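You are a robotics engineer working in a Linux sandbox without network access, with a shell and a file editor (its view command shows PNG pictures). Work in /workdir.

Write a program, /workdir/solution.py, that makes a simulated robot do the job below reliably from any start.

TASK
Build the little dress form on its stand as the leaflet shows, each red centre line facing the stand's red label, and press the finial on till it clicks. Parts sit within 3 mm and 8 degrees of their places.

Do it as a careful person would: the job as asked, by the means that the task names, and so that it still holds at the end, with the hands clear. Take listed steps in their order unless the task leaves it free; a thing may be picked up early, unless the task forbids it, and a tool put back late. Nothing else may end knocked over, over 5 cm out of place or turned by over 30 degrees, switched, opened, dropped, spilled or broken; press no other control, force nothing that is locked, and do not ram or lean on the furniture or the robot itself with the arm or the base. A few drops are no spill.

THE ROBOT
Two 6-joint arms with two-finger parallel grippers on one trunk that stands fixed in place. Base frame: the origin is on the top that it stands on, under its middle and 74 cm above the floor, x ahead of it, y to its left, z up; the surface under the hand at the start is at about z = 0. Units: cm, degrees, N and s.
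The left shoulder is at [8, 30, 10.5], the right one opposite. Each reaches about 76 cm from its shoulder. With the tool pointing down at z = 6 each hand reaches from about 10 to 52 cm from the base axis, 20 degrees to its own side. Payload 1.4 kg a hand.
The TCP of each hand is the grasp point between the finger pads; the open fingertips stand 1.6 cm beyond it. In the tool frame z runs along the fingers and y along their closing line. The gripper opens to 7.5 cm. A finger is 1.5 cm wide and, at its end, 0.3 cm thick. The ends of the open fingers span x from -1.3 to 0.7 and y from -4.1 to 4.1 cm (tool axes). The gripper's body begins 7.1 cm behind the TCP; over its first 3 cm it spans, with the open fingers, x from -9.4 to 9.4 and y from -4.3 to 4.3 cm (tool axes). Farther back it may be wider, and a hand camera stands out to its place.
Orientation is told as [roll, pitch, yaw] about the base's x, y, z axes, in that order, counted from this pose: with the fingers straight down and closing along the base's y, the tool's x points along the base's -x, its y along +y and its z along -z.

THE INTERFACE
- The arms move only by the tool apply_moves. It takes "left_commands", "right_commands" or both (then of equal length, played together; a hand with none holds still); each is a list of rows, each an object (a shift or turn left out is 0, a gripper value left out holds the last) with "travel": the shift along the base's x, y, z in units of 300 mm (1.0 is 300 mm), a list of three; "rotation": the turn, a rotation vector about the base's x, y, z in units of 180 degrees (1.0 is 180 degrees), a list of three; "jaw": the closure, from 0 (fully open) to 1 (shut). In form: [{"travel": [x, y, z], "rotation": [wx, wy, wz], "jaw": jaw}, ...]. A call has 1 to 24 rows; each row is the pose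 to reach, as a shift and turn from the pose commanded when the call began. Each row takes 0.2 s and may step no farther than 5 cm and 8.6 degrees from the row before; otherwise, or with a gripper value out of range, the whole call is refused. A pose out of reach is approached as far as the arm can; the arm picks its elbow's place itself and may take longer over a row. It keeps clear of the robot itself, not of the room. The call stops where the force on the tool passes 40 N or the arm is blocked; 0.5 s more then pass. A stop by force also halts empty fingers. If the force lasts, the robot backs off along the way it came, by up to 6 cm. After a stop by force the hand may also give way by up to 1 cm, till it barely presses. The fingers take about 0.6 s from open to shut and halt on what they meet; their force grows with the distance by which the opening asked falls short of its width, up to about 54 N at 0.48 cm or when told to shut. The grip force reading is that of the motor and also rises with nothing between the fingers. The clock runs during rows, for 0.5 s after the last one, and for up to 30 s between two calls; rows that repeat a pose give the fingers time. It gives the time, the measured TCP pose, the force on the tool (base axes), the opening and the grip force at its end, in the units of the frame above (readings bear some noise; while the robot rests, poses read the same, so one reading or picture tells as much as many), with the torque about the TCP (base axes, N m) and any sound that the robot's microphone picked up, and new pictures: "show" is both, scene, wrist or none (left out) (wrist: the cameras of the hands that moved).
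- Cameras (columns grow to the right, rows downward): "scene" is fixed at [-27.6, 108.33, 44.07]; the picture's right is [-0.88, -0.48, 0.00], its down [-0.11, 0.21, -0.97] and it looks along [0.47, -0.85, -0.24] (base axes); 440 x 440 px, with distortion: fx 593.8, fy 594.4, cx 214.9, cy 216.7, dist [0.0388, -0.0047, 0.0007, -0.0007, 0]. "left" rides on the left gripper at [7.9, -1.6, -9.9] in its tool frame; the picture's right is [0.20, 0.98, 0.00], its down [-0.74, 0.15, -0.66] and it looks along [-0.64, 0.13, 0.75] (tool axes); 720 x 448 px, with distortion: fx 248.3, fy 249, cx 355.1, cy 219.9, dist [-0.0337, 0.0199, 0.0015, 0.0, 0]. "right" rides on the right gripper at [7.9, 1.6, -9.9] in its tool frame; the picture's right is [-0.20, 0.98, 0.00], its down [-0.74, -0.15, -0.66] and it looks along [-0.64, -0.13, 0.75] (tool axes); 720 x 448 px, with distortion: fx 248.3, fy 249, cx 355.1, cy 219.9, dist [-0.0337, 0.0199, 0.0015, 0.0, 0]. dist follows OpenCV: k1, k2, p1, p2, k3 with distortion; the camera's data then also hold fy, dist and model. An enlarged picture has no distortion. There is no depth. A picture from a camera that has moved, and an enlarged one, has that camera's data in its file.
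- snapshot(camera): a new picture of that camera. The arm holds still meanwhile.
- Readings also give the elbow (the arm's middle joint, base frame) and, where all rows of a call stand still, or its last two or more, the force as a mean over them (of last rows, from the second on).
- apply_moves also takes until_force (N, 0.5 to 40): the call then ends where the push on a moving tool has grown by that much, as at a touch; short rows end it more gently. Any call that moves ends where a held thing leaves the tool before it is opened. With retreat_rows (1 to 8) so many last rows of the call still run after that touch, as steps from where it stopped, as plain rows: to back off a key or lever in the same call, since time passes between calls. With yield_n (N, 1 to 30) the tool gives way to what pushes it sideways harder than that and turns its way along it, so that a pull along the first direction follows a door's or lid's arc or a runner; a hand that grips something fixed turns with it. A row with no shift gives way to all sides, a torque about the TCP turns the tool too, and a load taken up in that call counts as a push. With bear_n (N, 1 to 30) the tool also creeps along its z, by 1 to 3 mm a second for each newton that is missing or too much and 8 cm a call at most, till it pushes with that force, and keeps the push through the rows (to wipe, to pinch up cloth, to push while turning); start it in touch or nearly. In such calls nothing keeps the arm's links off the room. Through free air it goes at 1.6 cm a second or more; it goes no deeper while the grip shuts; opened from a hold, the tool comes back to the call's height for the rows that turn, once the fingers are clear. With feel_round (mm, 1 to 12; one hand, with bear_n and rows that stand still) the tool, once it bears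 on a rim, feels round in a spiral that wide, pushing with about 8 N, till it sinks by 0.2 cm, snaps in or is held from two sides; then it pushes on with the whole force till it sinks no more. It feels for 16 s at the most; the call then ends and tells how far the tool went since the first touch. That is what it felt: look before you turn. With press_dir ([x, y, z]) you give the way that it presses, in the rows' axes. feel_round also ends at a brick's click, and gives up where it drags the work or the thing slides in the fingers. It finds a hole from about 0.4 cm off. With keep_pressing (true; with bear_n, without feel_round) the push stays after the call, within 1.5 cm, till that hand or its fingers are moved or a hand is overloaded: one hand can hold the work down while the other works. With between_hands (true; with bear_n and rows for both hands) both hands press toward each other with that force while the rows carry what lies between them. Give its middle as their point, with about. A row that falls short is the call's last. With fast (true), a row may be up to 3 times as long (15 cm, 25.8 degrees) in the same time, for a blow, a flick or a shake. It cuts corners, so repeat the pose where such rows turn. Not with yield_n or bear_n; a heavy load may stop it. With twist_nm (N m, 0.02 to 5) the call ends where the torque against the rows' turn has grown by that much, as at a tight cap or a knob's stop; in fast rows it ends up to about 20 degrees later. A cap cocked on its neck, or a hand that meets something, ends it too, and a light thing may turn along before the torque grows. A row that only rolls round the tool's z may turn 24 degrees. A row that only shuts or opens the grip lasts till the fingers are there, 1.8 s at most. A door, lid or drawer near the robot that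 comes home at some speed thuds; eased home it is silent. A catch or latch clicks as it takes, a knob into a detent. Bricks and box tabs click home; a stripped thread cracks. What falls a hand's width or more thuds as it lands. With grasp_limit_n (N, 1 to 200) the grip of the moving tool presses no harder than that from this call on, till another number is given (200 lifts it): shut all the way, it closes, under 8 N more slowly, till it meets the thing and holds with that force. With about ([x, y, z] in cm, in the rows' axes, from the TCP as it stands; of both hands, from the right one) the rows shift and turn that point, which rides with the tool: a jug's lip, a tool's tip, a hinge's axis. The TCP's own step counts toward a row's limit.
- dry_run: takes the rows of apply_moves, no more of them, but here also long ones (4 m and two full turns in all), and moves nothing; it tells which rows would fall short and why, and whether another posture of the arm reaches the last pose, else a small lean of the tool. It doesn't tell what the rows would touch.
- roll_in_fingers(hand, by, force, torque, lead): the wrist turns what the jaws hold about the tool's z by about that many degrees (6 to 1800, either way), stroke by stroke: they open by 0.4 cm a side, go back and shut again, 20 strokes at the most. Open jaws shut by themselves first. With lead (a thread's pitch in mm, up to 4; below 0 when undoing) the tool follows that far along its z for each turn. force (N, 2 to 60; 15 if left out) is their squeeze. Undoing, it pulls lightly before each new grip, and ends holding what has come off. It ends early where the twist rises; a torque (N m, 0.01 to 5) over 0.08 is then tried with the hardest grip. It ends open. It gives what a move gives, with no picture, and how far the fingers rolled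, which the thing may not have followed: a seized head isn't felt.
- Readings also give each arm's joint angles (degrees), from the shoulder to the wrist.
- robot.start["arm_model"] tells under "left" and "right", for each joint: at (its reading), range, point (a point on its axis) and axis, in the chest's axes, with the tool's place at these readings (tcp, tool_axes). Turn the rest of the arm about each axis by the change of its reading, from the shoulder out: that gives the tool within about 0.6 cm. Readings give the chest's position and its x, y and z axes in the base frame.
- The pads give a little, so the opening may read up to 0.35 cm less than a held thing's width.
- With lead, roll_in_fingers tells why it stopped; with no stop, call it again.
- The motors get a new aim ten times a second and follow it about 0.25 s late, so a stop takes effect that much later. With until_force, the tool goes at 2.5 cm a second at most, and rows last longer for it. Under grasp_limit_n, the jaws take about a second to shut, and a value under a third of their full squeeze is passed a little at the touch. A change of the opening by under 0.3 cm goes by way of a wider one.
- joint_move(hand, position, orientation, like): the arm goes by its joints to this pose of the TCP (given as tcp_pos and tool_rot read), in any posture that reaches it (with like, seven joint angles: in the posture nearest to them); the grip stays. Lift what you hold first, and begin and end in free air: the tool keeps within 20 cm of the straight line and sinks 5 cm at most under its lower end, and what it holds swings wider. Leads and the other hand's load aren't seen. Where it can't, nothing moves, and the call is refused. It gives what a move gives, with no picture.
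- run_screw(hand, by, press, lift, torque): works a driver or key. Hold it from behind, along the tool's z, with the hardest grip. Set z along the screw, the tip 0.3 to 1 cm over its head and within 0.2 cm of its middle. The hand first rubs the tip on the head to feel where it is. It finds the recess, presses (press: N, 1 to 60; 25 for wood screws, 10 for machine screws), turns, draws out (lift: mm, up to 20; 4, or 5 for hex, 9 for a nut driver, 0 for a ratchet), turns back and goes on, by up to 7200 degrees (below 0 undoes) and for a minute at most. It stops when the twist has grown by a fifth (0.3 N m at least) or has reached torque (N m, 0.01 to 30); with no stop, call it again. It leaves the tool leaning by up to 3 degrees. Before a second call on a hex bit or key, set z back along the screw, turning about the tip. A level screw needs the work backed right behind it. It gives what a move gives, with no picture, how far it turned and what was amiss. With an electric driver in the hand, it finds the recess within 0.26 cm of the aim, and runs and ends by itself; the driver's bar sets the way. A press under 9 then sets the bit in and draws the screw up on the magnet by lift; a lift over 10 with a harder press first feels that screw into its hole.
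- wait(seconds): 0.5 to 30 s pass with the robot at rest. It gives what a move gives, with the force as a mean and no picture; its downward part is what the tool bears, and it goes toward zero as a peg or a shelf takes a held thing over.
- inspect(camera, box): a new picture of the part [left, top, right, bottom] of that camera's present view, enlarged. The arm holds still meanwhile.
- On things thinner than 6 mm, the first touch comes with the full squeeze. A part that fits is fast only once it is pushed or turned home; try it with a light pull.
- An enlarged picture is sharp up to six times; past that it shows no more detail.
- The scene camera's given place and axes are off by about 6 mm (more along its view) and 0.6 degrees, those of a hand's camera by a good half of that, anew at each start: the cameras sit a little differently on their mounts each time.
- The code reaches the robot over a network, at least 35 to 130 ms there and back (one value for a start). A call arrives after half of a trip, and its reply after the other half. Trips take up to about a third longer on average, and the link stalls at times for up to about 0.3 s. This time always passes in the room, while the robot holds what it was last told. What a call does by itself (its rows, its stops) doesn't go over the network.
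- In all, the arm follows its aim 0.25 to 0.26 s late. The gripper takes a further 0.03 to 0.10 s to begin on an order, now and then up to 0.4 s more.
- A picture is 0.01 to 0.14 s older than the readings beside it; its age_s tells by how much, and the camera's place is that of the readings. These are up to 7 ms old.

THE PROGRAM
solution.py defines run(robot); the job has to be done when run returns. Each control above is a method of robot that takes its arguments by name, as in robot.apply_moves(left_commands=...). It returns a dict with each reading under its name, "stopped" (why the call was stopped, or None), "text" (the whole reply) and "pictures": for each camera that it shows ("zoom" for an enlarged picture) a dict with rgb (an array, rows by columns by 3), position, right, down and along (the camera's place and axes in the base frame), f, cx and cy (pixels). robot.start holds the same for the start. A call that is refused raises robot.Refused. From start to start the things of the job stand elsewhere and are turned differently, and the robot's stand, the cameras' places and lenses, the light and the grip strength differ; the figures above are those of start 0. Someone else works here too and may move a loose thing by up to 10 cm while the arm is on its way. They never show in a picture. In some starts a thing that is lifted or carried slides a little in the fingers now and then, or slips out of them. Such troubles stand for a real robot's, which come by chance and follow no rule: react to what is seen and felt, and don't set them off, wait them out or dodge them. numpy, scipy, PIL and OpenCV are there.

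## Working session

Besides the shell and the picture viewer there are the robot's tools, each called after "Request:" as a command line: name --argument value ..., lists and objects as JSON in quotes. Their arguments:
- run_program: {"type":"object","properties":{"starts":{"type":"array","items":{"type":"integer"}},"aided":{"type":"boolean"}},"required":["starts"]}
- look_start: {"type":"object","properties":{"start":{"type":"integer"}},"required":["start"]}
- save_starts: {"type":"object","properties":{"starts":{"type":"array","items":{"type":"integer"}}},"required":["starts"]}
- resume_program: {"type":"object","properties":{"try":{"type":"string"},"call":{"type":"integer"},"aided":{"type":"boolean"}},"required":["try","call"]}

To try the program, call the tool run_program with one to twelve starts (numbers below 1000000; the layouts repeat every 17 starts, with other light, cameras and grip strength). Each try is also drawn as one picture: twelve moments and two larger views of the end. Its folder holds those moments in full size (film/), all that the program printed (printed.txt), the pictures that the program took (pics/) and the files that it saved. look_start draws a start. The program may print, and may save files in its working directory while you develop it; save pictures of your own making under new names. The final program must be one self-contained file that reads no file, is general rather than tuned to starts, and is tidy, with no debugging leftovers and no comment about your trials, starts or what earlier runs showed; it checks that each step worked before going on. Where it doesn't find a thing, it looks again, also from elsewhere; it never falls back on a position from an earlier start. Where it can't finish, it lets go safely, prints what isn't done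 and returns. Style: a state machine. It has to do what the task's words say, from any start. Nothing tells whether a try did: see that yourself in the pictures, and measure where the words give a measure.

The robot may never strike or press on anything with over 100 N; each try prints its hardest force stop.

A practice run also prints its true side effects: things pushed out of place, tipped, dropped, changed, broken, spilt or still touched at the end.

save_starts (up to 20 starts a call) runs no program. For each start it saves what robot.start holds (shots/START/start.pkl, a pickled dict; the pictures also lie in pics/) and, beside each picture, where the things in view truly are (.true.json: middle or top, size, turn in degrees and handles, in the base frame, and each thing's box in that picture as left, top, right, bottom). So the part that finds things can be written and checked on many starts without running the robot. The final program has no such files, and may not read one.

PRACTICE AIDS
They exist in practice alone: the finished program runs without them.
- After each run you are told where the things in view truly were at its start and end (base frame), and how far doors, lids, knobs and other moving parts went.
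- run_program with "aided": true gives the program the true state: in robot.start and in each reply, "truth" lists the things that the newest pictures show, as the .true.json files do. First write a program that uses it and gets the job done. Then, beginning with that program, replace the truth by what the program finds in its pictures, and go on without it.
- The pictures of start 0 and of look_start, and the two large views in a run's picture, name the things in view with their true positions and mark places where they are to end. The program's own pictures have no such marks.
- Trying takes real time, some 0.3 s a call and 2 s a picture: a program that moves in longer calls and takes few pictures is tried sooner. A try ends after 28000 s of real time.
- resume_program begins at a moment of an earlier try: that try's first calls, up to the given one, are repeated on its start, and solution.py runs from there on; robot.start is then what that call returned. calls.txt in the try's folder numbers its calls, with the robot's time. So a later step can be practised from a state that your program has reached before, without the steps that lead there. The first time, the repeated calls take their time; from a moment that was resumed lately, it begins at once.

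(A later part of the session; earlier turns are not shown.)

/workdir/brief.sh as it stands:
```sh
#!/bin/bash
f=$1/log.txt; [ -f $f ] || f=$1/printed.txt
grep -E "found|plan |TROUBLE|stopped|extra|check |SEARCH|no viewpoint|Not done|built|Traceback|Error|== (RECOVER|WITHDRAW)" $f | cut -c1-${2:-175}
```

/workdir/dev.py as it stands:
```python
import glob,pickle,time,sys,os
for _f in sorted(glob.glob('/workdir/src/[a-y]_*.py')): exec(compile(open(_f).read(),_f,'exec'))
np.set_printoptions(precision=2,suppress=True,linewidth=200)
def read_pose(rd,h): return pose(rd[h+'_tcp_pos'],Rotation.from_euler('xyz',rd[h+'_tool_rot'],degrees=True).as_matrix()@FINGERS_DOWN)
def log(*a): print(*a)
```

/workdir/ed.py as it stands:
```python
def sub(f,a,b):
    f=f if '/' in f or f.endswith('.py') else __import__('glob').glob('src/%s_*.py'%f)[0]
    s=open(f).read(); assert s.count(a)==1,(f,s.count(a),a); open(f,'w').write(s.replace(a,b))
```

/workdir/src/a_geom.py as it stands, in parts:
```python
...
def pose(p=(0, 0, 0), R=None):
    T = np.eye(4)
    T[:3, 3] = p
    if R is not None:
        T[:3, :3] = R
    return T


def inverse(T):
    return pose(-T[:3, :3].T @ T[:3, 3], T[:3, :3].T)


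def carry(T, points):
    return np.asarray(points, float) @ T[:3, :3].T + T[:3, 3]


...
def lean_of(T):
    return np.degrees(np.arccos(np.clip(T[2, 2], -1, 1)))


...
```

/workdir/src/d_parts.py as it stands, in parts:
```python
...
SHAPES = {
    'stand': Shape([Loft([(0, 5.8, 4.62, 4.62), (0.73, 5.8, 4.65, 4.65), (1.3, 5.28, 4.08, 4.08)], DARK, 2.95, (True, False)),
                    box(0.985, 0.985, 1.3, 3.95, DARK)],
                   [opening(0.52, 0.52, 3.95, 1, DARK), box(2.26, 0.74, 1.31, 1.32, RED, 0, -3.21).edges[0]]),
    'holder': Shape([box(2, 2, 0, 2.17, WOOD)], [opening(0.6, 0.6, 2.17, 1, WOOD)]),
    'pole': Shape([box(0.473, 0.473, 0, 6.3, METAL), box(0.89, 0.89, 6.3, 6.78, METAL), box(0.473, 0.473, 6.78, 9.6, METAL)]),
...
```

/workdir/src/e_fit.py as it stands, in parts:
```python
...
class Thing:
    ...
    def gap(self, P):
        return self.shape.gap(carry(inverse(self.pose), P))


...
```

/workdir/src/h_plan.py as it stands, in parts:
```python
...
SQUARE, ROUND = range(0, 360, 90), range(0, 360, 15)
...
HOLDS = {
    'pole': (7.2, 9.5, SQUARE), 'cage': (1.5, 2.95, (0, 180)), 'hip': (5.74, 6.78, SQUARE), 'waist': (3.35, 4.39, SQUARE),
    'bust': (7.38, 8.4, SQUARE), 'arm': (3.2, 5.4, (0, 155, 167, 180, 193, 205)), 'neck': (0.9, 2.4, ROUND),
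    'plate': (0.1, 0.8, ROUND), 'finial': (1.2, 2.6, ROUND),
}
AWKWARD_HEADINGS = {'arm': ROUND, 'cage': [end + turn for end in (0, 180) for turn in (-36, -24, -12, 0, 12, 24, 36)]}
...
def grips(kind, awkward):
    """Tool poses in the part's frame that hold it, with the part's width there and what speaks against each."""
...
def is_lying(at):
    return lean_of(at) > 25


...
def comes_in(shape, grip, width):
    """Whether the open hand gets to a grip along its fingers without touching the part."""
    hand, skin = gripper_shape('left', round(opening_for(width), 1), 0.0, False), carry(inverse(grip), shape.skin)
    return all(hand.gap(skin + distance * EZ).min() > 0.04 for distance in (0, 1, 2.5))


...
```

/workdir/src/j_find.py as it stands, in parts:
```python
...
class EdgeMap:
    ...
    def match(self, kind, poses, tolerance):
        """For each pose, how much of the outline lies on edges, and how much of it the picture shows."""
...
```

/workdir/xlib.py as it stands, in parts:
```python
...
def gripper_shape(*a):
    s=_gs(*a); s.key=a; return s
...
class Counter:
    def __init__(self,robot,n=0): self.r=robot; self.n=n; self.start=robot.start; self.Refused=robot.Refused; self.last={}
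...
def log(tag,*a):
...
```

```bash
cd /workdir; for s in 1015 1016; do echo "=== $s"; sed -n '/plan bust/,$p' runs/034_start$s/log.txt | grep -v "round " | cut -c1-170 | head -64; done; for s in 1011 1012 1013 1014 1017 1018; do echo "== $s"; ./brief.sh runs/034_start$s 150 | grep -E "TROUBLE|stopped:|SEARCH|no viewpoint|Traceback|check finial"; done
```

```text
=== 1015
   plan bust 4 left grip yaw 0 tilt 60 w 0.9 FINAL [ 32.02 -11.78  18.33] yaw -90.7 lean 0.0
== FETCH bust call 376 clock 580.4 real 1568 cpu 88
      refit 0.84 #382 bust [48.51 15.24  0.59] yaw -85.3 lean 0.2
   at [ 0.08 -0.03 -0.17] [1.5 0.7 0.4]
   gap 2.69 0.86
TROUBLE Trouble('the fingers missed the bust')
== RECOVER bust call 390 clock 600.5 real 1603 cpu 89
== CHOOSE bust call 391 clock 601.5 real 1604 cpu 89
   plan bust 4 right grip yaw 90 tilt 60 w 1.3 FINAL [ 32.02 -11.78  18.33] yaw -90.7 lean 0.0
== FETCH bust call 391 clock 601.5 real 1605 cpu 90
      refit 0.80 #398 bust [48.43 15.21  0.6 ] yaw -85.1 lean 0.1
   at [0.05 0.09 0.05] [-0.1 -0.9  0.3]
   gap 1.3 1.34
== PRESENT bust call 408 clock 628.1 real 1647 cpu 90
   [409] extra {'stopped in row 3 (right hand)': 'the held thing left the tool; the commanded pose is now the measured one'}
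   [409] stopped: stopped in row 3 (right hand): the held thing left the tool; the commanded pose is now the measured one
TROUBLE Trouble('the part has left the fingers')
== RECOVER bust call 409 clock 629.3 real 1649 cpu 91
== SEARCH bust call 410 clock 631.1 real 1652 cpu 91
      find bust False [0.61 0.48 0.27]
   found bust bust [48.27 15.06  0.57] yaw -84.9 lean 0.7
== CHOOSE bust call 423 clock 655.5 real 1690 cpu 92
   plan bust 4 right grip yaw 90 tilt 60 w 1.3 FINAL [ 32.02 -11.78  18.33] yaw -90.7 lean 0.0
== FETCH bust call 423 clock 655.5 real 1691 cpu 93
      refit 0.80 #430 bust [48.22 15.1   0.6 ] yaw -84.8 lean 0.3
   at [-0.02 -0.03 -0.02] [1.3 1.6 0.5]
   gap 1.3 1.34
== PRESENT bust call 436 clock 679.0 real 1728 cpu 93
   [437] extra {'heard': 'thud', 'stopped in row 19 (right hand)': 'the held thing left the tool; the commanded pose is now the measured one'}
   [437] stopped: stopped in row 19 (right hand): the held thing left the tool; the commanded pose is now the measured one
TROUBLE Trouble('the part has left the fingers')
== RECOVER bust call 437 clock 683.4 real 1736 cpu 94
== CHECK bust call 440 clock 687.8 real 1744 cpu 94
      refit 0.17 #442 bust [ 28.23 -11.02  22.31] yaw 116.0 lean 69.1
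== SEARCH bust call 442 clock 687.8 real 1747 cpu 94
      find bust False [0.13 0.12 0.17]
      find bust True [0.13 0.12 0.17 0.54 0.37 0.2  0.19 0.16 0.18]
      refit 0.77 #458 bust [37.28  2.9   4.93] yaw 43.3 lean 115.0
   found bust bust [37.28  2.9   4.93] yaw 43.3 lean 115.0
== CHOOSE bust call 458 clock 722.9 real 1810 cpu 101
   plan bust 4 None
TROUBLE Trouble('there is no way to take the bust')
== RECOVER bust call 458 clock 722.9 real 1811 cpu 102
== CHOOSE bust call 459 clock 725.1 real 1813 cpu 102
== SEARCH bust call 459 clock 725.1 real 1813 cpu 102
      find bust False [0.17 0.19 0.14]
      find bust True [0.17 0.19 0.14 0.68 0.37 0.23 0.18 0.24 0.22]
      refit 0.78 #474 bust [37.29  2.9   4.93] yaw 43.4 lean 115.1
   found bust bust [37.29  2.9   4.93] yaw 43.4 lean 115.1
== CHOOSE bust call 474 clock 746.2 real 1856 cpu 106
   plan bust 4 None
TROUBLE Trouble('there is no way to take the bust')
== RECOVER bust call 474 clock 746.2 real 1857 cpu 107
== CHOOSE bust call 475 clock 748.4 real 1859 cpu 107
== SEARCH bust call 475 clock 748.4 real 1859 cpu 107
      find bust False [0.18 0.16 0.11]
      find bust True [0.18 0.16 0.11 0.68 0.37 0.25 0.17 0.25 0.24]
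      refit 0.77 #490 bust [37.29  2.9   4.93] yaw 43.3 lean 115.0
   found bust bust [37.29  2.9   4.93] yaw 43.3 lean 115.0
== CHOOSE bust call 490 clock 770.0 real 1901 cpu 111
   plan bust 4 None
TROUBLE Trouble('there is no way to take the bust')
== RECOVER bust call 490 clock 770.0 real 1902 cpu 112
== CHOOSE bust call 491 clock 772.2 real 1904 cpu 112
=== 1016
   plan bust 4 left grip yaw 90 tilt 60 w 1.3 FINAL [31.96 -1.88 18.39] yaw -90.7 lean 0.1
== FETCH bust call 388 clock 548.7 real 1455 cpu 51
      refit 0.79 #394 bust [51.53 27.25  0.59] yaw -144.7 lean 0.2
   at [ 0.01  0.03 -0.09] [ 0.5  0.  -0.1]
   gap 1.3 1.34
== PRESENT bust call 401 clock 569.1 real 1499 cpu 52
   [402] extra {'stopped in row 9 (left hand)': 'the held thing left the tool; the commanded pose is now the measured one'}
   [402] stopped: stopped in row 9 (left hand): the held thing left the tool; the commanded pose is now the measured one
TROUBLE Trouble('the part has left the fingers')
== RECOVER bust call 402 clock 572.0 real 1508 cpu 52
== SEARCH bust call 403 clock 573.8 real 1512 cpu 53
      find bust False [0.14 0.12 0.11]
      find bust True [0.14 0.12 0.11 0.28 0.25 0.2  0.1  0.11 0.09]
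      refit 0.20 #418 bust [61.19 24.14  2.48] yaw -70.7 lean 87.5
      find bust False [0.15 0.08 0.11]
      find bust True [0.15 0.08 0.11 0.21 0.19 0.08 0.11 0.1  0.1 ]
      find bust False [0.16 0.14 0.15]
      find bust True [0.16 0.14 0.15 0.15 0.   0.   0.15 0.14 0.  ]
      find bust False [0.13 0.13 0.14]
      find bust True [0.13 0.13 0.14 0.21 0.14 0.17 0.16 0.16 0.15]
TROUBLE Trouble('bust not found')
== RECOVER bust call 469 clock 704.9 real 1747 cpu 85
== CHOOSE bust call 470 clock 716.5 real 1758 cpu 85
== SEARCH bust call 470 clock 716.5 real 1758 cpu 85
      find bust False [0.14 0.13 0.11]
      find bust True [0.14 0.13 0.11 0.31 0.19 0.21 0.09 0.09 0.22]
      refit 0.30 #485 bust [61.89 24.13  1.93] yaw 98.5 lean 86.3
      find bust False [0.14 0.11 0.09]
      find bust True [0.14 0.11 0.09 0.19 0.17 0.09 0.08 0.1  0.09]
      find bust False [0.13 0.   0.  ]
      find bust True [0.13 0.   0.   0.16 0.   0.1  0.09 0.08 0.  ]
      find bust False [0.13 0.11 0.12]
      find bust True [0.13 0.11 0.12 0.25 0.19 0.16 0.17 0.09 0.08]
      refit 0.36 #539 bust [61.85 22.83  1.99] yaw 91.8 lean 87.0
TROUBLE Trouble('bust not found')
== RECOVER bust call 539 clock 856.3 real 2008 cpu 117
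== CHOOSE bust call 540 clock 857.8 real 2009 cpu 117
== SEARCH bust call 540 clock 857.8 real 2009 cpu 117
      find bust False [0.12 0.11 0.07]
      find bust True [0.12 0.11 0.07 0.29 0.29 0.09 0.1  0.2  0.23]
      refit 0.26 #555 bust [61.19 24.45  2.42] yaw -81.2 lean 78.7
      find bust False [0.14 0.1  0.11]
      find bust True [0.14 0.1  0.11 0.2  0.19 0.09 0.1  0.13 0.11]
      find bust False [0.  0.1 0. ]
      find bust True [0.   0.1  0.   0.17 0.   0.13 0.09 0.14 0.  ]
      find bust False [0.13 0.1  0.1 ]
      find bust True [0.13 0.1  0.1  0.17 0.25 0.14 0.14 0.1  0.07]
      refit 0.20 #609 bust [61.28 24.01  2.31] yaw -105.4 lean 86.3
TROUBLE Trouble('bust not found')
== RECOVER bust call 609 clock 998.1 real 2208 cpu 146
== CHOOSE bust call 610 clock 999.5 real 2209 cpu 146
== PUT_AWAY bust call 610 clock 999.5 real 2209 cpu 146
== LOWER bust call 610 clock 999.5 real 2209 cpu 146
== WITHDRAW bust call 610 clock 999.5 real 2209 cpu 146
Not done: bust, first arm, second arm, neck, plate, finial not in place (bust not found).
== 1011
   [244] stopped: stopped in row 4 (left hand): the held thing left the tool; the commanded pose is now the measured one
TROUBLE Trouble('the part has left the fingers')
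== SEARCH waist call 245 clock 424.2 real 1103 cpu 76
   check finial [0.02 0.11 0.22] finial [31.2   2.9  28.78] yaw -92.1 lean 0.4
== 1012
TROUBLE Trouble('the fingers missed the cage')
   check finial [0.02 0.1  0.54] finial [31.71 -1.97 28.77] yaw -89.1 lean 0.2
== 1013
TROUBLE Trouble('the fingers missed the second arm')
   check finial [0.02 0.06 0.25] finial [32.05 -1.83 28.72] yaw -89.5 lean 0.4
== 1014
   check finial [0.03 0.1  0.22] finial [31.85  7.94 28.81] yaw -91.1 lean 0.3
== 1017
   check finial [0.02 0.08 0.51] finial [31.66  2.96 28.75] yaw -90.6 lean 0.3
== 1018
   [68] stopped: stopped in row 3 (left hand): the held thing left the tool; the commanded pose is now the measured one
TROUBLE Trouble('the part has left the fingers')
== SEARCH bust call 69 clock 161.2 real 369 cpu 42
TROUBLE Trouble('the part has left the fingers')
   [97] stopped: stopped in row 2 (left hand): the held thing left the tool; the commanded pose is now the measured one
== SEARCH second arm call 97 clock 200.2 real 464 cpu 45
   no viewpoint 0
== SEARCH plate call 116 clock 229.7 real 541 cpu 48
TROUBLE Trouble('the fingers missed the second arm')
TROUBLE Trouble('the fingers missed the second arm')
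TROUBLE Trouble('there is no way for the right arm')
   check finial [0.02 0.07 0.33] finial [31.61 -2.06 28.78] yaw -88.4 lean 0.2
```

View /workdir/runs/034_start1016/film.png

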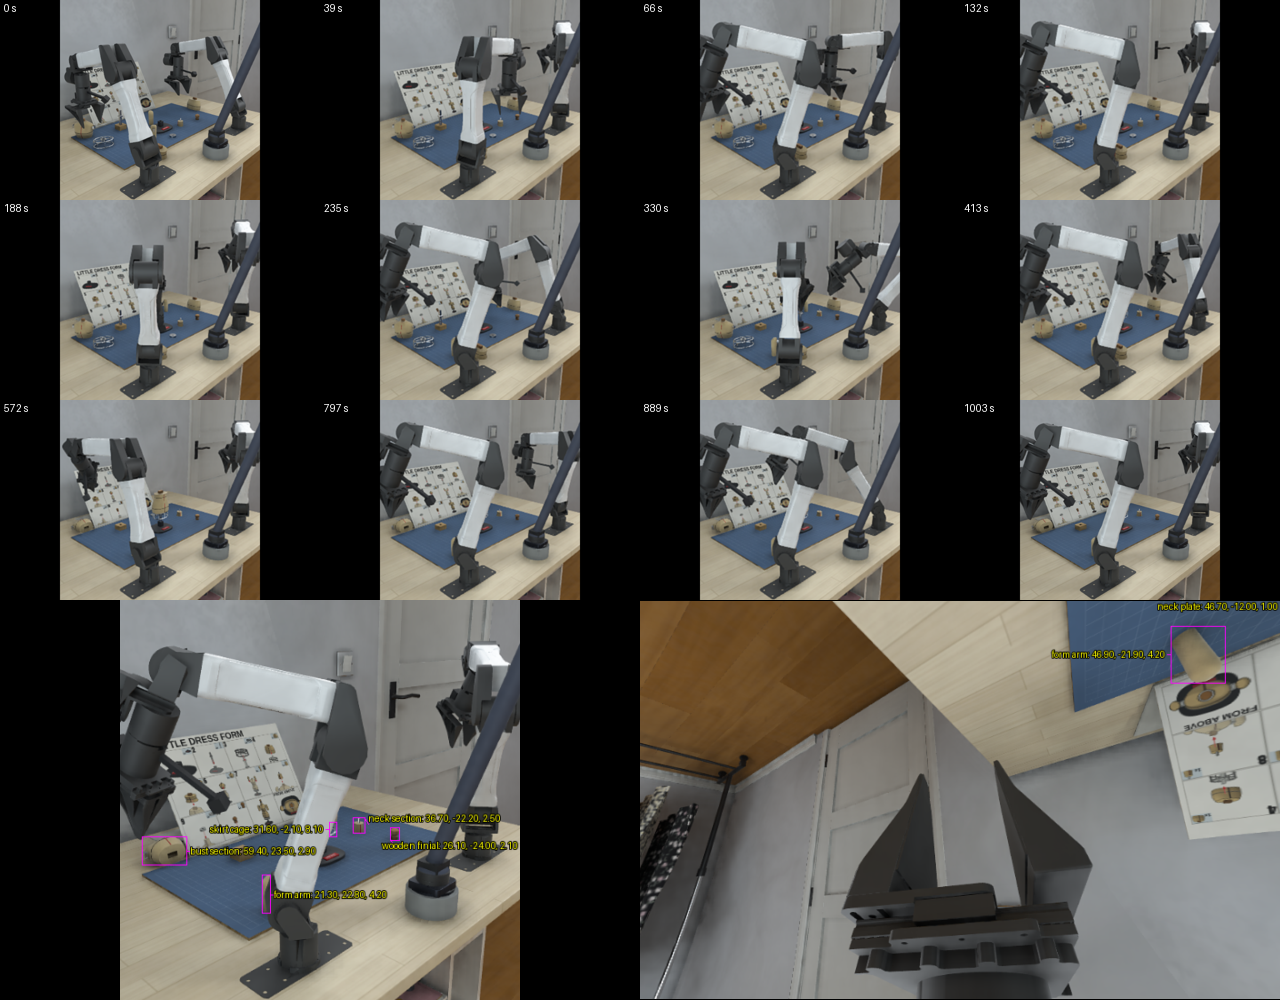

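View /workdir/runs/034_start1015/film.png

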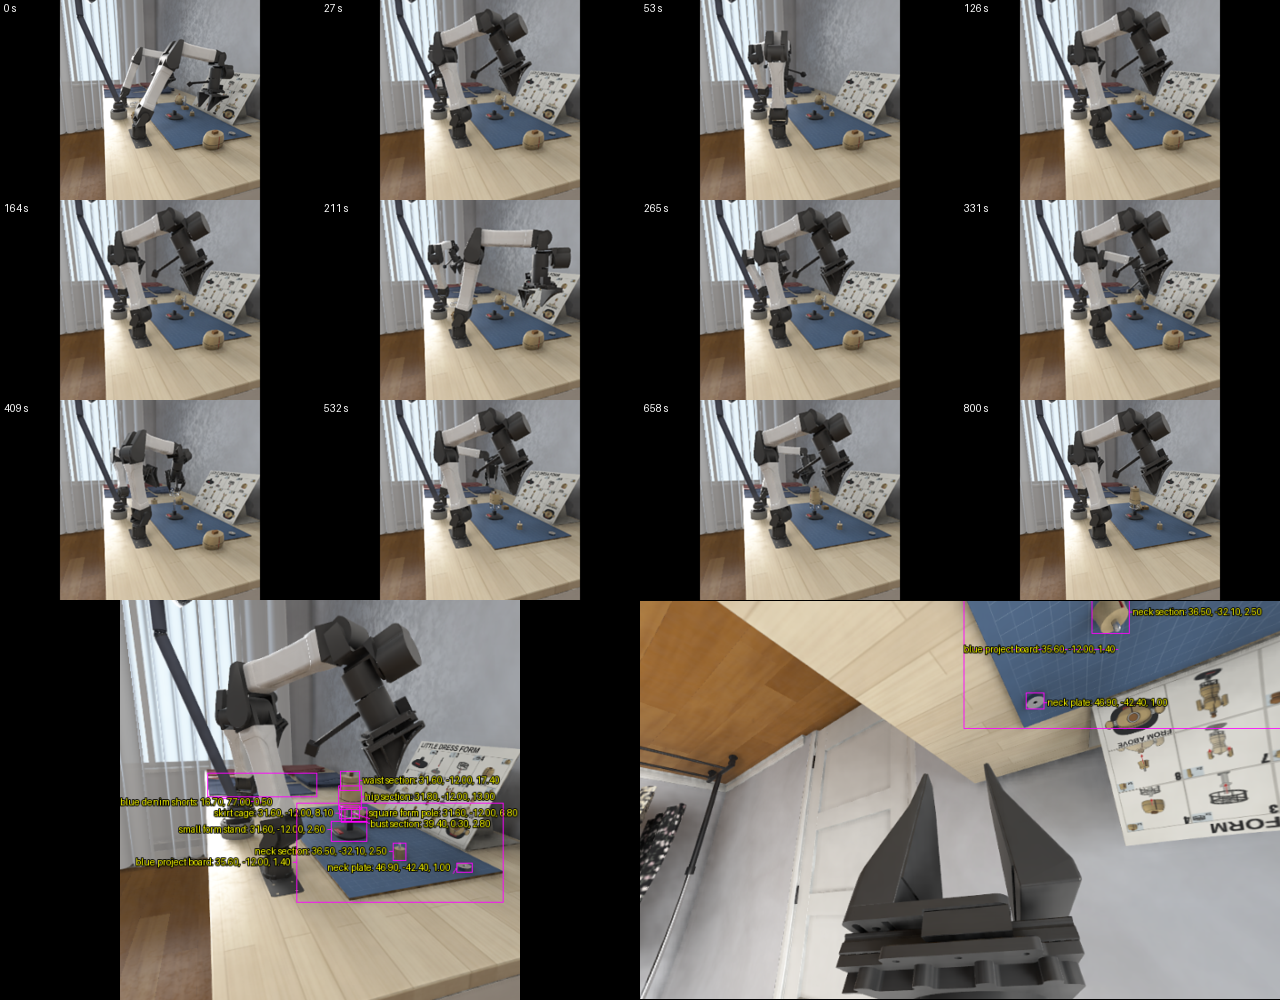

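```bash
cd /workdir && python - <<'EOF'
import glob,re,collections
rows=[]
for f in sorted(glob.glob('/workdir/runs/02[2-9]*/printed.txt')+glob.glob('/workdir/runs/030*/printed.txt')+glob.glob('/workdir/runs/03*/log.txt')):
    cur=None
    for l in open(f):
        m=re.match(r'\s+plan (.+?) (\S+) (left|right) grip yaw (\S+) tilt (\S+) w (\S+) (\w+)',l)
        if m: plan=(m[1].split()[-1],abs(int(m[4])),int(m[5]),float(m[6]),m[7])
        if l.strip().startswith('gap'):
            a,b=map(float,l.split()[1:3])
            if -0.5<a-b<0.35: cur=[f.split('/')[-2],*plan,a,False]; rows.append(cur)
        if 'has left the fingers' in l and 'TROUBLE' in l and cur: cur[-1]=True
by=collections.defaultdict(lambda:[0,0])
for r in rows:
    k=(r[1],r[4] if r[1] in('bust','hip','waist') else 0); by[k][0]+=1; by[k][1]+=r[-1]
for k in sorted(by): print(k,by[k])
print(len({r[0] for r in rows}),'runs')
for r in rows:
    if r[-1]: print(r)
print([ (r[2],r[3],'X' if r[-1] else '') for r in rows if r[1]=='bust'])
EOF
```

```text
('arm', 0) [167, 3]
('bust', 0.9) [20, 3]
('bust', 1.3) [33, 4]
('cage', 0) [45, 0]
('finial', 0) [58, 1]
('hip', 1.1) [9, 0]
('hip', 1.2) [26, 3]
('hip', 2.4) [19, 0]
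('neck', 0) [65, 0]
('plate', 0) [63, 2]
('pole', 0) [43, 0]
('waist', 1.1) [22, 0]
('waist', 1.2) [3, 0]
('waist', 2.4) [26, 1]
45 runs
['022_start29', 'arm', 0, 0, 2.7, 'stage', 2.45, True]
['025_start34', 'finial', 15, 50, 2.2, 'FINAL', 2.13, True]
['026_start58', 'hip', 180, 30, 1.2, 'FINAL', 1.1, True]
['029_start200', 'plate', 15, 45, 3.0, 'FINAL', 2.84, True]
['029_start200', 'plate', 120, 45, 3.0, 'FINAL', 2.84, True]
['030_start304', 'arm', 0, 10, 2.7, 'stage', 2.48, True]
['030_start306', 'bust', 0, 50, 0.9, 'FINAL', 0.81, True]
['030_start306', 'bust', 0, 50, 0.9, 'FINAL', 0.81, True]
['031_start1009', 'hip', 180, 35, 1.2, 'FINAL', 1.08, True]
['031_start1009', 'hip', 180, 35, 1.2, 'FINAL', 1.08, True]
['031_start1009', 'bust', 90, 50, 1.3, 'FINAL', 1.29, True]
['034_start1011', 'waist', 90, 10, 2.4, 'stage', 2.3, True]
['034_start1015', 'bust', 90, 60, 1.3, 'FINAL', 1.3, True]
['034_start1015', 'bust', 90, 60, 1.3, 'FINAL', 1.3, True]
['034_start1016', 'bust', 90, 60, 1.3, 'FINAL', 1.3, True]
['034_start1018', 'bust', 0, 10, 0.9, 'stage', 0.82, True]
['034_start1018', 'arm', 0, 10, 2.7, 'stage', 2.47, True]
[(90, 60, ''), (0, 55, ''), (0, 50, ''), (90, 60, ''), (90, 40, ''), (90, 60, ''), (90, 55, ''), (0, 15, ''), (90, 50, ''), (0, 55, ''), (90, 50, ''), (0, 10, ''), (0, 50, ''), (90, 50, ''), (90, 60, ''), (90, 55, ''), (90, 50, ''), (90, 40, ''), (90, 45, ''), (90, 50, ''), (90, 60, ''), (90, 50, ''), (0, 60, ''), (0, 60, ''), (0, 60, ''), (90, 60, ''), (90, 55, ''), (0, 10, ''), (0, 45, ''), (90, 50, ''), (0, 50, 'X'), (0, 50, 'X'), (0, 50, ''), (90, 45, ''), (0, 15, ''), (90, 50, ''), (90, 50, ''), (0, 60, ''), (90, 40, ''), (90, 45, ''), (90, 50, 'X'), (90, 50, ''), (90, 50, ''), (180, 50, ''), (90, 60, ''), (90, 60, ''), (0, 60, ''), (90, 60, 'X'), (90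, 60, 'X'), (90, 60, 'X'), (90, 55, ''), (0, 10, 'X'), (0, 50, '')]
```

```bash
cd /workdir && cat > /tmp/p5.py <<'EOF'
from ed import sub
sub('h','''    def __init__(self, base, seat, entry, mouth=(0, 0, 0), turns=(0,)):
        self.base, self.seat, self.entry = base, seat, entry
        self.mouth, self.turns = np.array(mouth, float), turns
        self.hover = entry + 1.8 + (mouth[2] if mouth[0] == 0 else 0)
''','''    def __init__(self, base, seat, entry, mouth=(0, 0, 0), turns=(0,), hover=None):
        self.base, self.seat, self.entry = base, seat, entry
        self.mouth, self.turns, self.hover = np.array(mouth, float), turns, hover or entry + 1.8
''')
sub('h','''2.76, (0, 0, 2.26), (0, 180)),''','''2.76, (0, 0, 2.26), (0, 180), hover=6.82),''')
sub('h','''pose([0, 0, 7.58]), 2.03),''','''pose([0, 0, 7.58]), 2.03, hover=5.3),''')
sub('h','''pose([0, 0, 3.22]), 1.18),''','''pose([0, 0, 3.22]), 1.18, hover=5.3),''')
sub('h',"""'hip': (5.74, 6.78, SQUARE), 'waist'""","""'hip': (1.0, 3.7, (0, 180)), 'waist'""")
sub('h',"""    'bust': (7.38, 8.4, SQUARE), 'arm'""","""    'bust': (1.4, 4.1, (0, 180)), 'arm'""")
sub('h','''AWKWARD_HEADINGS = {'arm': ROUND, 'cage': [end + turn for end in (0, 180) for turn in (-36, -24, -12, 0, 12, 24, 36)]}
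''','''AWKWARD_HOLDS = HOLDS | {
    'cage': (1.5, 2.95, [end + turn for end in (0, 180) for turn in range(-36, 37, 12)]),
    'hip': (5.74, 6.78, SQUARE), 'bust': (7.38, 8.4, SQUARE), 'arm': (3.2, 5.4, ROUND),
}
''')
sub('h','''    low, high, headings = HOLDS[kind]
''','''    low, high, headings = (AWKWARD_HOLDS if awkward else HOLDS)[kind]
''')
sub('h','''    for heading in AWKWARD_HEADINGS.get(kind, headings) if awkward else headings:''','''    for heading in headings:''')
sub('h','''(kind in AWKWARD_HEADINGS) *''','''(kind in ('arm', 'cage')) *''')
sub('h','''    return max(3.5, np.ptp(skin @ at[2, :3]) + 1.2 if is_lying(at) else skin[:, 2].max() - HOLDS[kind][0] + 1.7)''',
'''    return max(3.5, np.ptp(skin @ at[2, :3]) + 1.2 if is_lying(at) else min(6, skin[:, 2].max() - HOLDS[kind][0] + 1.7))''')
EOF
PYTHONPATH=. python /tmp/p5.py; cat > /tmp/q.py <<'EOF'
exec(open('/workdir/dev.py').read())
np.set_printoptions(precision=2,suppress=True)
for k,z in (('hip',2.5),('bust',3.0)):
    for T,w,d in grips(k,False)[:15]:
        hand=gripper_shape('left',7.5)
        print(k,round(180-lean_of(T)),'w %.2f'%w,'apex in tool',carry(inverse(T),[0,0,z]),'tcp',T[:3,3],'gap %.2f'%hand.gap(carry(inverse(T),SHAPES[k].skin)).min(),'low %.2f'%carry(T,hand.skin)[:,2].min(),comes_in(SHAPES[k],T,w))
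EOF
python /tmp/q.py; python --version
```

```text
hip 10 w 5.76 apex in tool [-0.86 -0.17  0.02] tcp [-0.84  0.17  2.67] gap 0.85 low 1.00 True
hip 5 w 5.78 apex in tool [-0.74 -0.17  0.08] tcp [-0.73  0.17  2.64] gap 0.86 low 1.00 True
hip 0 w 5.78 apex in tool [-0.64 -0.17  0.1 ] tcp [-0.64  0.17  2.6 ] gap 0.85 low 1.00 True
hip 5 w 5.78 apex in tool [-0.56 -0.17  0.2 ] tcp [-0.57  0.17  2.65] gap 0.85 low 1.00 True
hip 10 w 5.78 apex in tool [-0.48 -0.17  0.27] tcp [-0.52  0.17  2.68] gap 0.85 low 1.00 True
hip 15 w 5.78 apex in tool [-0.41 -0.17  0.32] tcp [-0.48  0.17  2.7 ] gap 0.85 low 1.00 True
hip 20 w 5.78 apex in tool [-0.35 -0.17  0.35] tcp [-0.45  0.17  2.71] gap 0.85 low 1.00 True
hip 25 w 5.78 apex in tool [-0.29 -0.17  0.36] tcp [-0.41  0.17  2.7 ] gap 0.85 low 1.00 True
hip 30 w 5.78 apex in tool [-0.23 -0.17  0.35] tcp [-0.38  0.17  2.69] gap 0.85 low 1.00 True
hip 35 w 5.78 apex in tool [-0.19 -0.17  0.32] tcp [-0.34  0.17  2.65] gap 0.86 low 1.00 True
hip 40 w 5.78 apex in tool [-0.14 -0.17  0.26] tcp [-0.27  0.17  2.61] gap 0.86 low 1.00 True
hip 45 w 5.76 apex in tool [-0.1  -0.17  0.18] tcp [-0.2   0.17  2.56] gap 0.86 low 1.00 True
hip 50 w 5.76 apex in tool [-0.06 -0.17  0.06] tcp [-0.08  0.17  2.49] gap 0.86 low 0.21 True
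hip 55 w 5.76 apex in tool [-0.04 -0.17 -0.1 ] tcp [0.06 0.17 2.41] gap 0.87 low -0.99 True
hip 60 w 5.76 apex in tool [-0.05 -0.17 -0.27] tcp [0.21 0.17 2.32] gap 0.87 low -2.18 True
bust 10 w 5.87 apex in tool [-0.84  0.42 -0.08] tcp [-0.84 -0.42  3.07] gap 0.67 low 1.40 True
bust 5 w 5.87 apex in tool [-0.73  0.42 -0.02] tcp [-0.73 -0.42  3.04] gap 0.72 low 1.40 True
bust 0 w 5.87 apex in tool [-0.64  0.42  0.  ] tcp [-0.64 -0.42  3.  ] gap 0.78 low 1.40 True
bust 5 w 5.87 apex in tool [-0.57  0.42  0.1 ] tcp [-0.57 -0.42  3.05] gap 0.83 low 1.40 True
bust 10 w 5.87 apex in tool [-0.49  0.42  0.17] tcp [-0.52 -0.42  3.08] gap 0.82 low 1.40 True
bust 15 w 5.87 apex in tool [-0.44  0.42  0.22] tcp [-0.48 -0.42  3.1 ] gap 0.82 low 1.40 True
bust 20 w 5.87 apex in tool [-0.38  0.42  0.25] tcp [-0.45 -0.42  3.11] gap 0.84 low 1.40 True
bust 25 w 5.87 apex in tool [-0.33  0.42  0.27] tcp [-0.41 -0.42  3.1 ] gap 0.84 low 1.40 True
bust 30 w 5.87 apex in tool [-0.28  0.42  0.26] tcp [-0.38 -0.42  3.09] gap 0.84 low 1.40 True
bust 35 w 5.87 apex in tool [-0.25  0.42  0.24] tcp [-0.34 -0.42  3.05] gap 0.84 low 1.40 True
bust 40 w 5.87 apex in tool [-0.2   0.42  0.18] tcp [-0.27 -0.42  3.01] gap 0.82 low 1.40 True
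bust 45 w 5.87 apex in tool [-0.17  0.42  0.11] tcp [-0.2  -0.42  2.96] gap 0.82 low 1.40 True
bust 50 w 5.87 apex in tool [-0.14  0.42 -0.01] tcp [-0.08 -0.42  2.89] gap 0.83 low 0.61 True
bust 55 w 5.87 apex in tool [-0.12  0.42 -0.16] tcp [ 0.06 -0.42  2.81] gap 0.60 low -0.59 True
bust 60 w 5.87 apex in tool [-0.14  0.42 -0.32] tcp [ 0.21 -0.42  2.72] gap 0.36 low -1.78 True
Python 3.13.15
```

```bash
cd /workdir; ls; wc -l src/*.py; cat mk.sh; cat /tmp/p5.py
```

```text
bench
bench.py
brief.sh
dev.py
drops.pkl
dryrows.pkl
e1.py
e2.py
e3.py
e4.py
e5.py
e6.py
e7.py
e8.py
ed.py
fake.py
fitshape.py
g006.pkl
grid.py
init.json
kin.py
lay.py
lib0.py
lib1.py
lying.pkl
mk.sh
mkbench.py
mont.py
o1.txt
o2.txt
off1.txt
off2.txt
pics
replay.py
res.sh
runs
shapes.json
shapes_dev.py
shots
solution.py
src
src_bak1
src_bak2
src_bak3
src_bak4
src_bak5
src_bak6
src_bak7
src_bak8
src_bak9
start0
t1.py
t10.py
t11.py
t12.py
t13.py
t14.py
t15.py
t16.py
t17.py
t18.py
t19.py
t2.py
t20.py
t21.py
t22.py
t23.py
t24.py
t25.py
t26.py
t27.py
t28.py
t29.py
t3.py
t30.py
t31.py
t32.py
t33.py
t34.py
t35.py
t36.py
t37.py
t38.py
t39.py
t4.py
t40.py
t41.py
t42.py
t43.py
t44.py
t45.py
t46.py
t47.py
t48.py
t49.py
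t5.py
t6.py
t7.py
t8.py
t9.py
v
viz.py
xlib.py
   235 src/a_geom.py
   204 src/b_view.py
   212 src/c_shape.py
    85 src/d_parts.py
   171 src/e_fit.py
   198 src/f_room.py
   252 src/g_rig.py
   318 src/h_plan.py
    86 src/i_scout.py
   223 src/j_find.py
   208 src/k_eyes.py
   469 src/l_job.py
  2661 total
#!/bin/bash
cat src/[a-y]_*.py xlib.py $1 > solution.py
from ed import sub
sub('h','''    def __init__(self, base, seat, entry, mouth=(0, 0, 0), turns=(0,)):
        self.base, self.seat, self.entry = base, seat, entry
        self.mouth, self.turns = np.array(mouth, float), turns
        self.hover = entry + 1.8 + (mouth[2] if mouth[0] == 0 else 0)
''','''    def __init__(self, base, seat, entry, mouth=(0, 0, 0), turns=(0,), hover=None):
        self.base, self.seat, self.entry = base, seat, entry
        self.mouth, self.turns, self.hover = np.array(mouth, float), turns, hover or entry + 1.8
''')
sub('h','''2.76, (0, 0, 2.26), (0, 180)),''','''2.76, (0, 0, 2.26), (0, 180), hover=6.82),''')
sub('h','''pose([0, 0, 7.58]), 2.03),''','''pose([0, 0, 7.58]), 2.03, hover=5.3),''')
sub('h','''pose([0, 0, 3.22]), 1.18),''','''pose([0, 0, 3.22]), 1.18, hover=5.3),''')
sub('h',"""'hip': (5.74, 6.78, SQUARE), 'waist'""","""'hip': (1.0, 3.7, (0, 180)), 'waist'""")
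sub('h',"""    'bust': (7.38, 8.4, SQUARE), 'arm'""","""    'bust': (1.4, 4.1, (0, 180)), 'arm'""")
sub('h','''AWKWARD_HEADINGS = {'arm': ROUND, 'cage': [end + turn for end in (0, 180) for turn in (-36, -24, -12, 0, 12, 24, 36)]}
''','''AWKWARD_HOLDS = HOLDS | {
    'cage': (1.5, 2.95, [end + turn for end in (0, 180) for turn in range(-36, 37, 12)]),
    'hip': (5.74, 6.78, SQUARE), 'bust': (7.38, 8.4, SQUARE), 'arm': (3.2, 5.4, ROUND),
}
''')
sub('h','''    low, high, headings = HOLDS[kind]
''','''    low, high, headings = (AWKWARD_HOLDS if awkward else HOLDS)[kind]
''')
sub('h','''    for heading in AWKWARD_HEADINGS.get(kind, headings) if awkward else headings:''','''    for heading in headings:''')
sub('h','''(kind in AWKWARD_HEADINGS) *''','''(kind in ('arm', 'cage')) *''')
sub('h','''    return max(3.5, np.ptp(skin @ at[2, :3]) + 1.2 if is_lying(at) else skin[:, 2].max() - HOLDS[kind][0] + 1.7)''',
'''    return max(3.5, np.ptp(skin @ at[2, :3]) + 1.2 if is_lying(at) else min(6, skin[:, 2].max() - HOLDS[kind][0] + 1.7))''')
```

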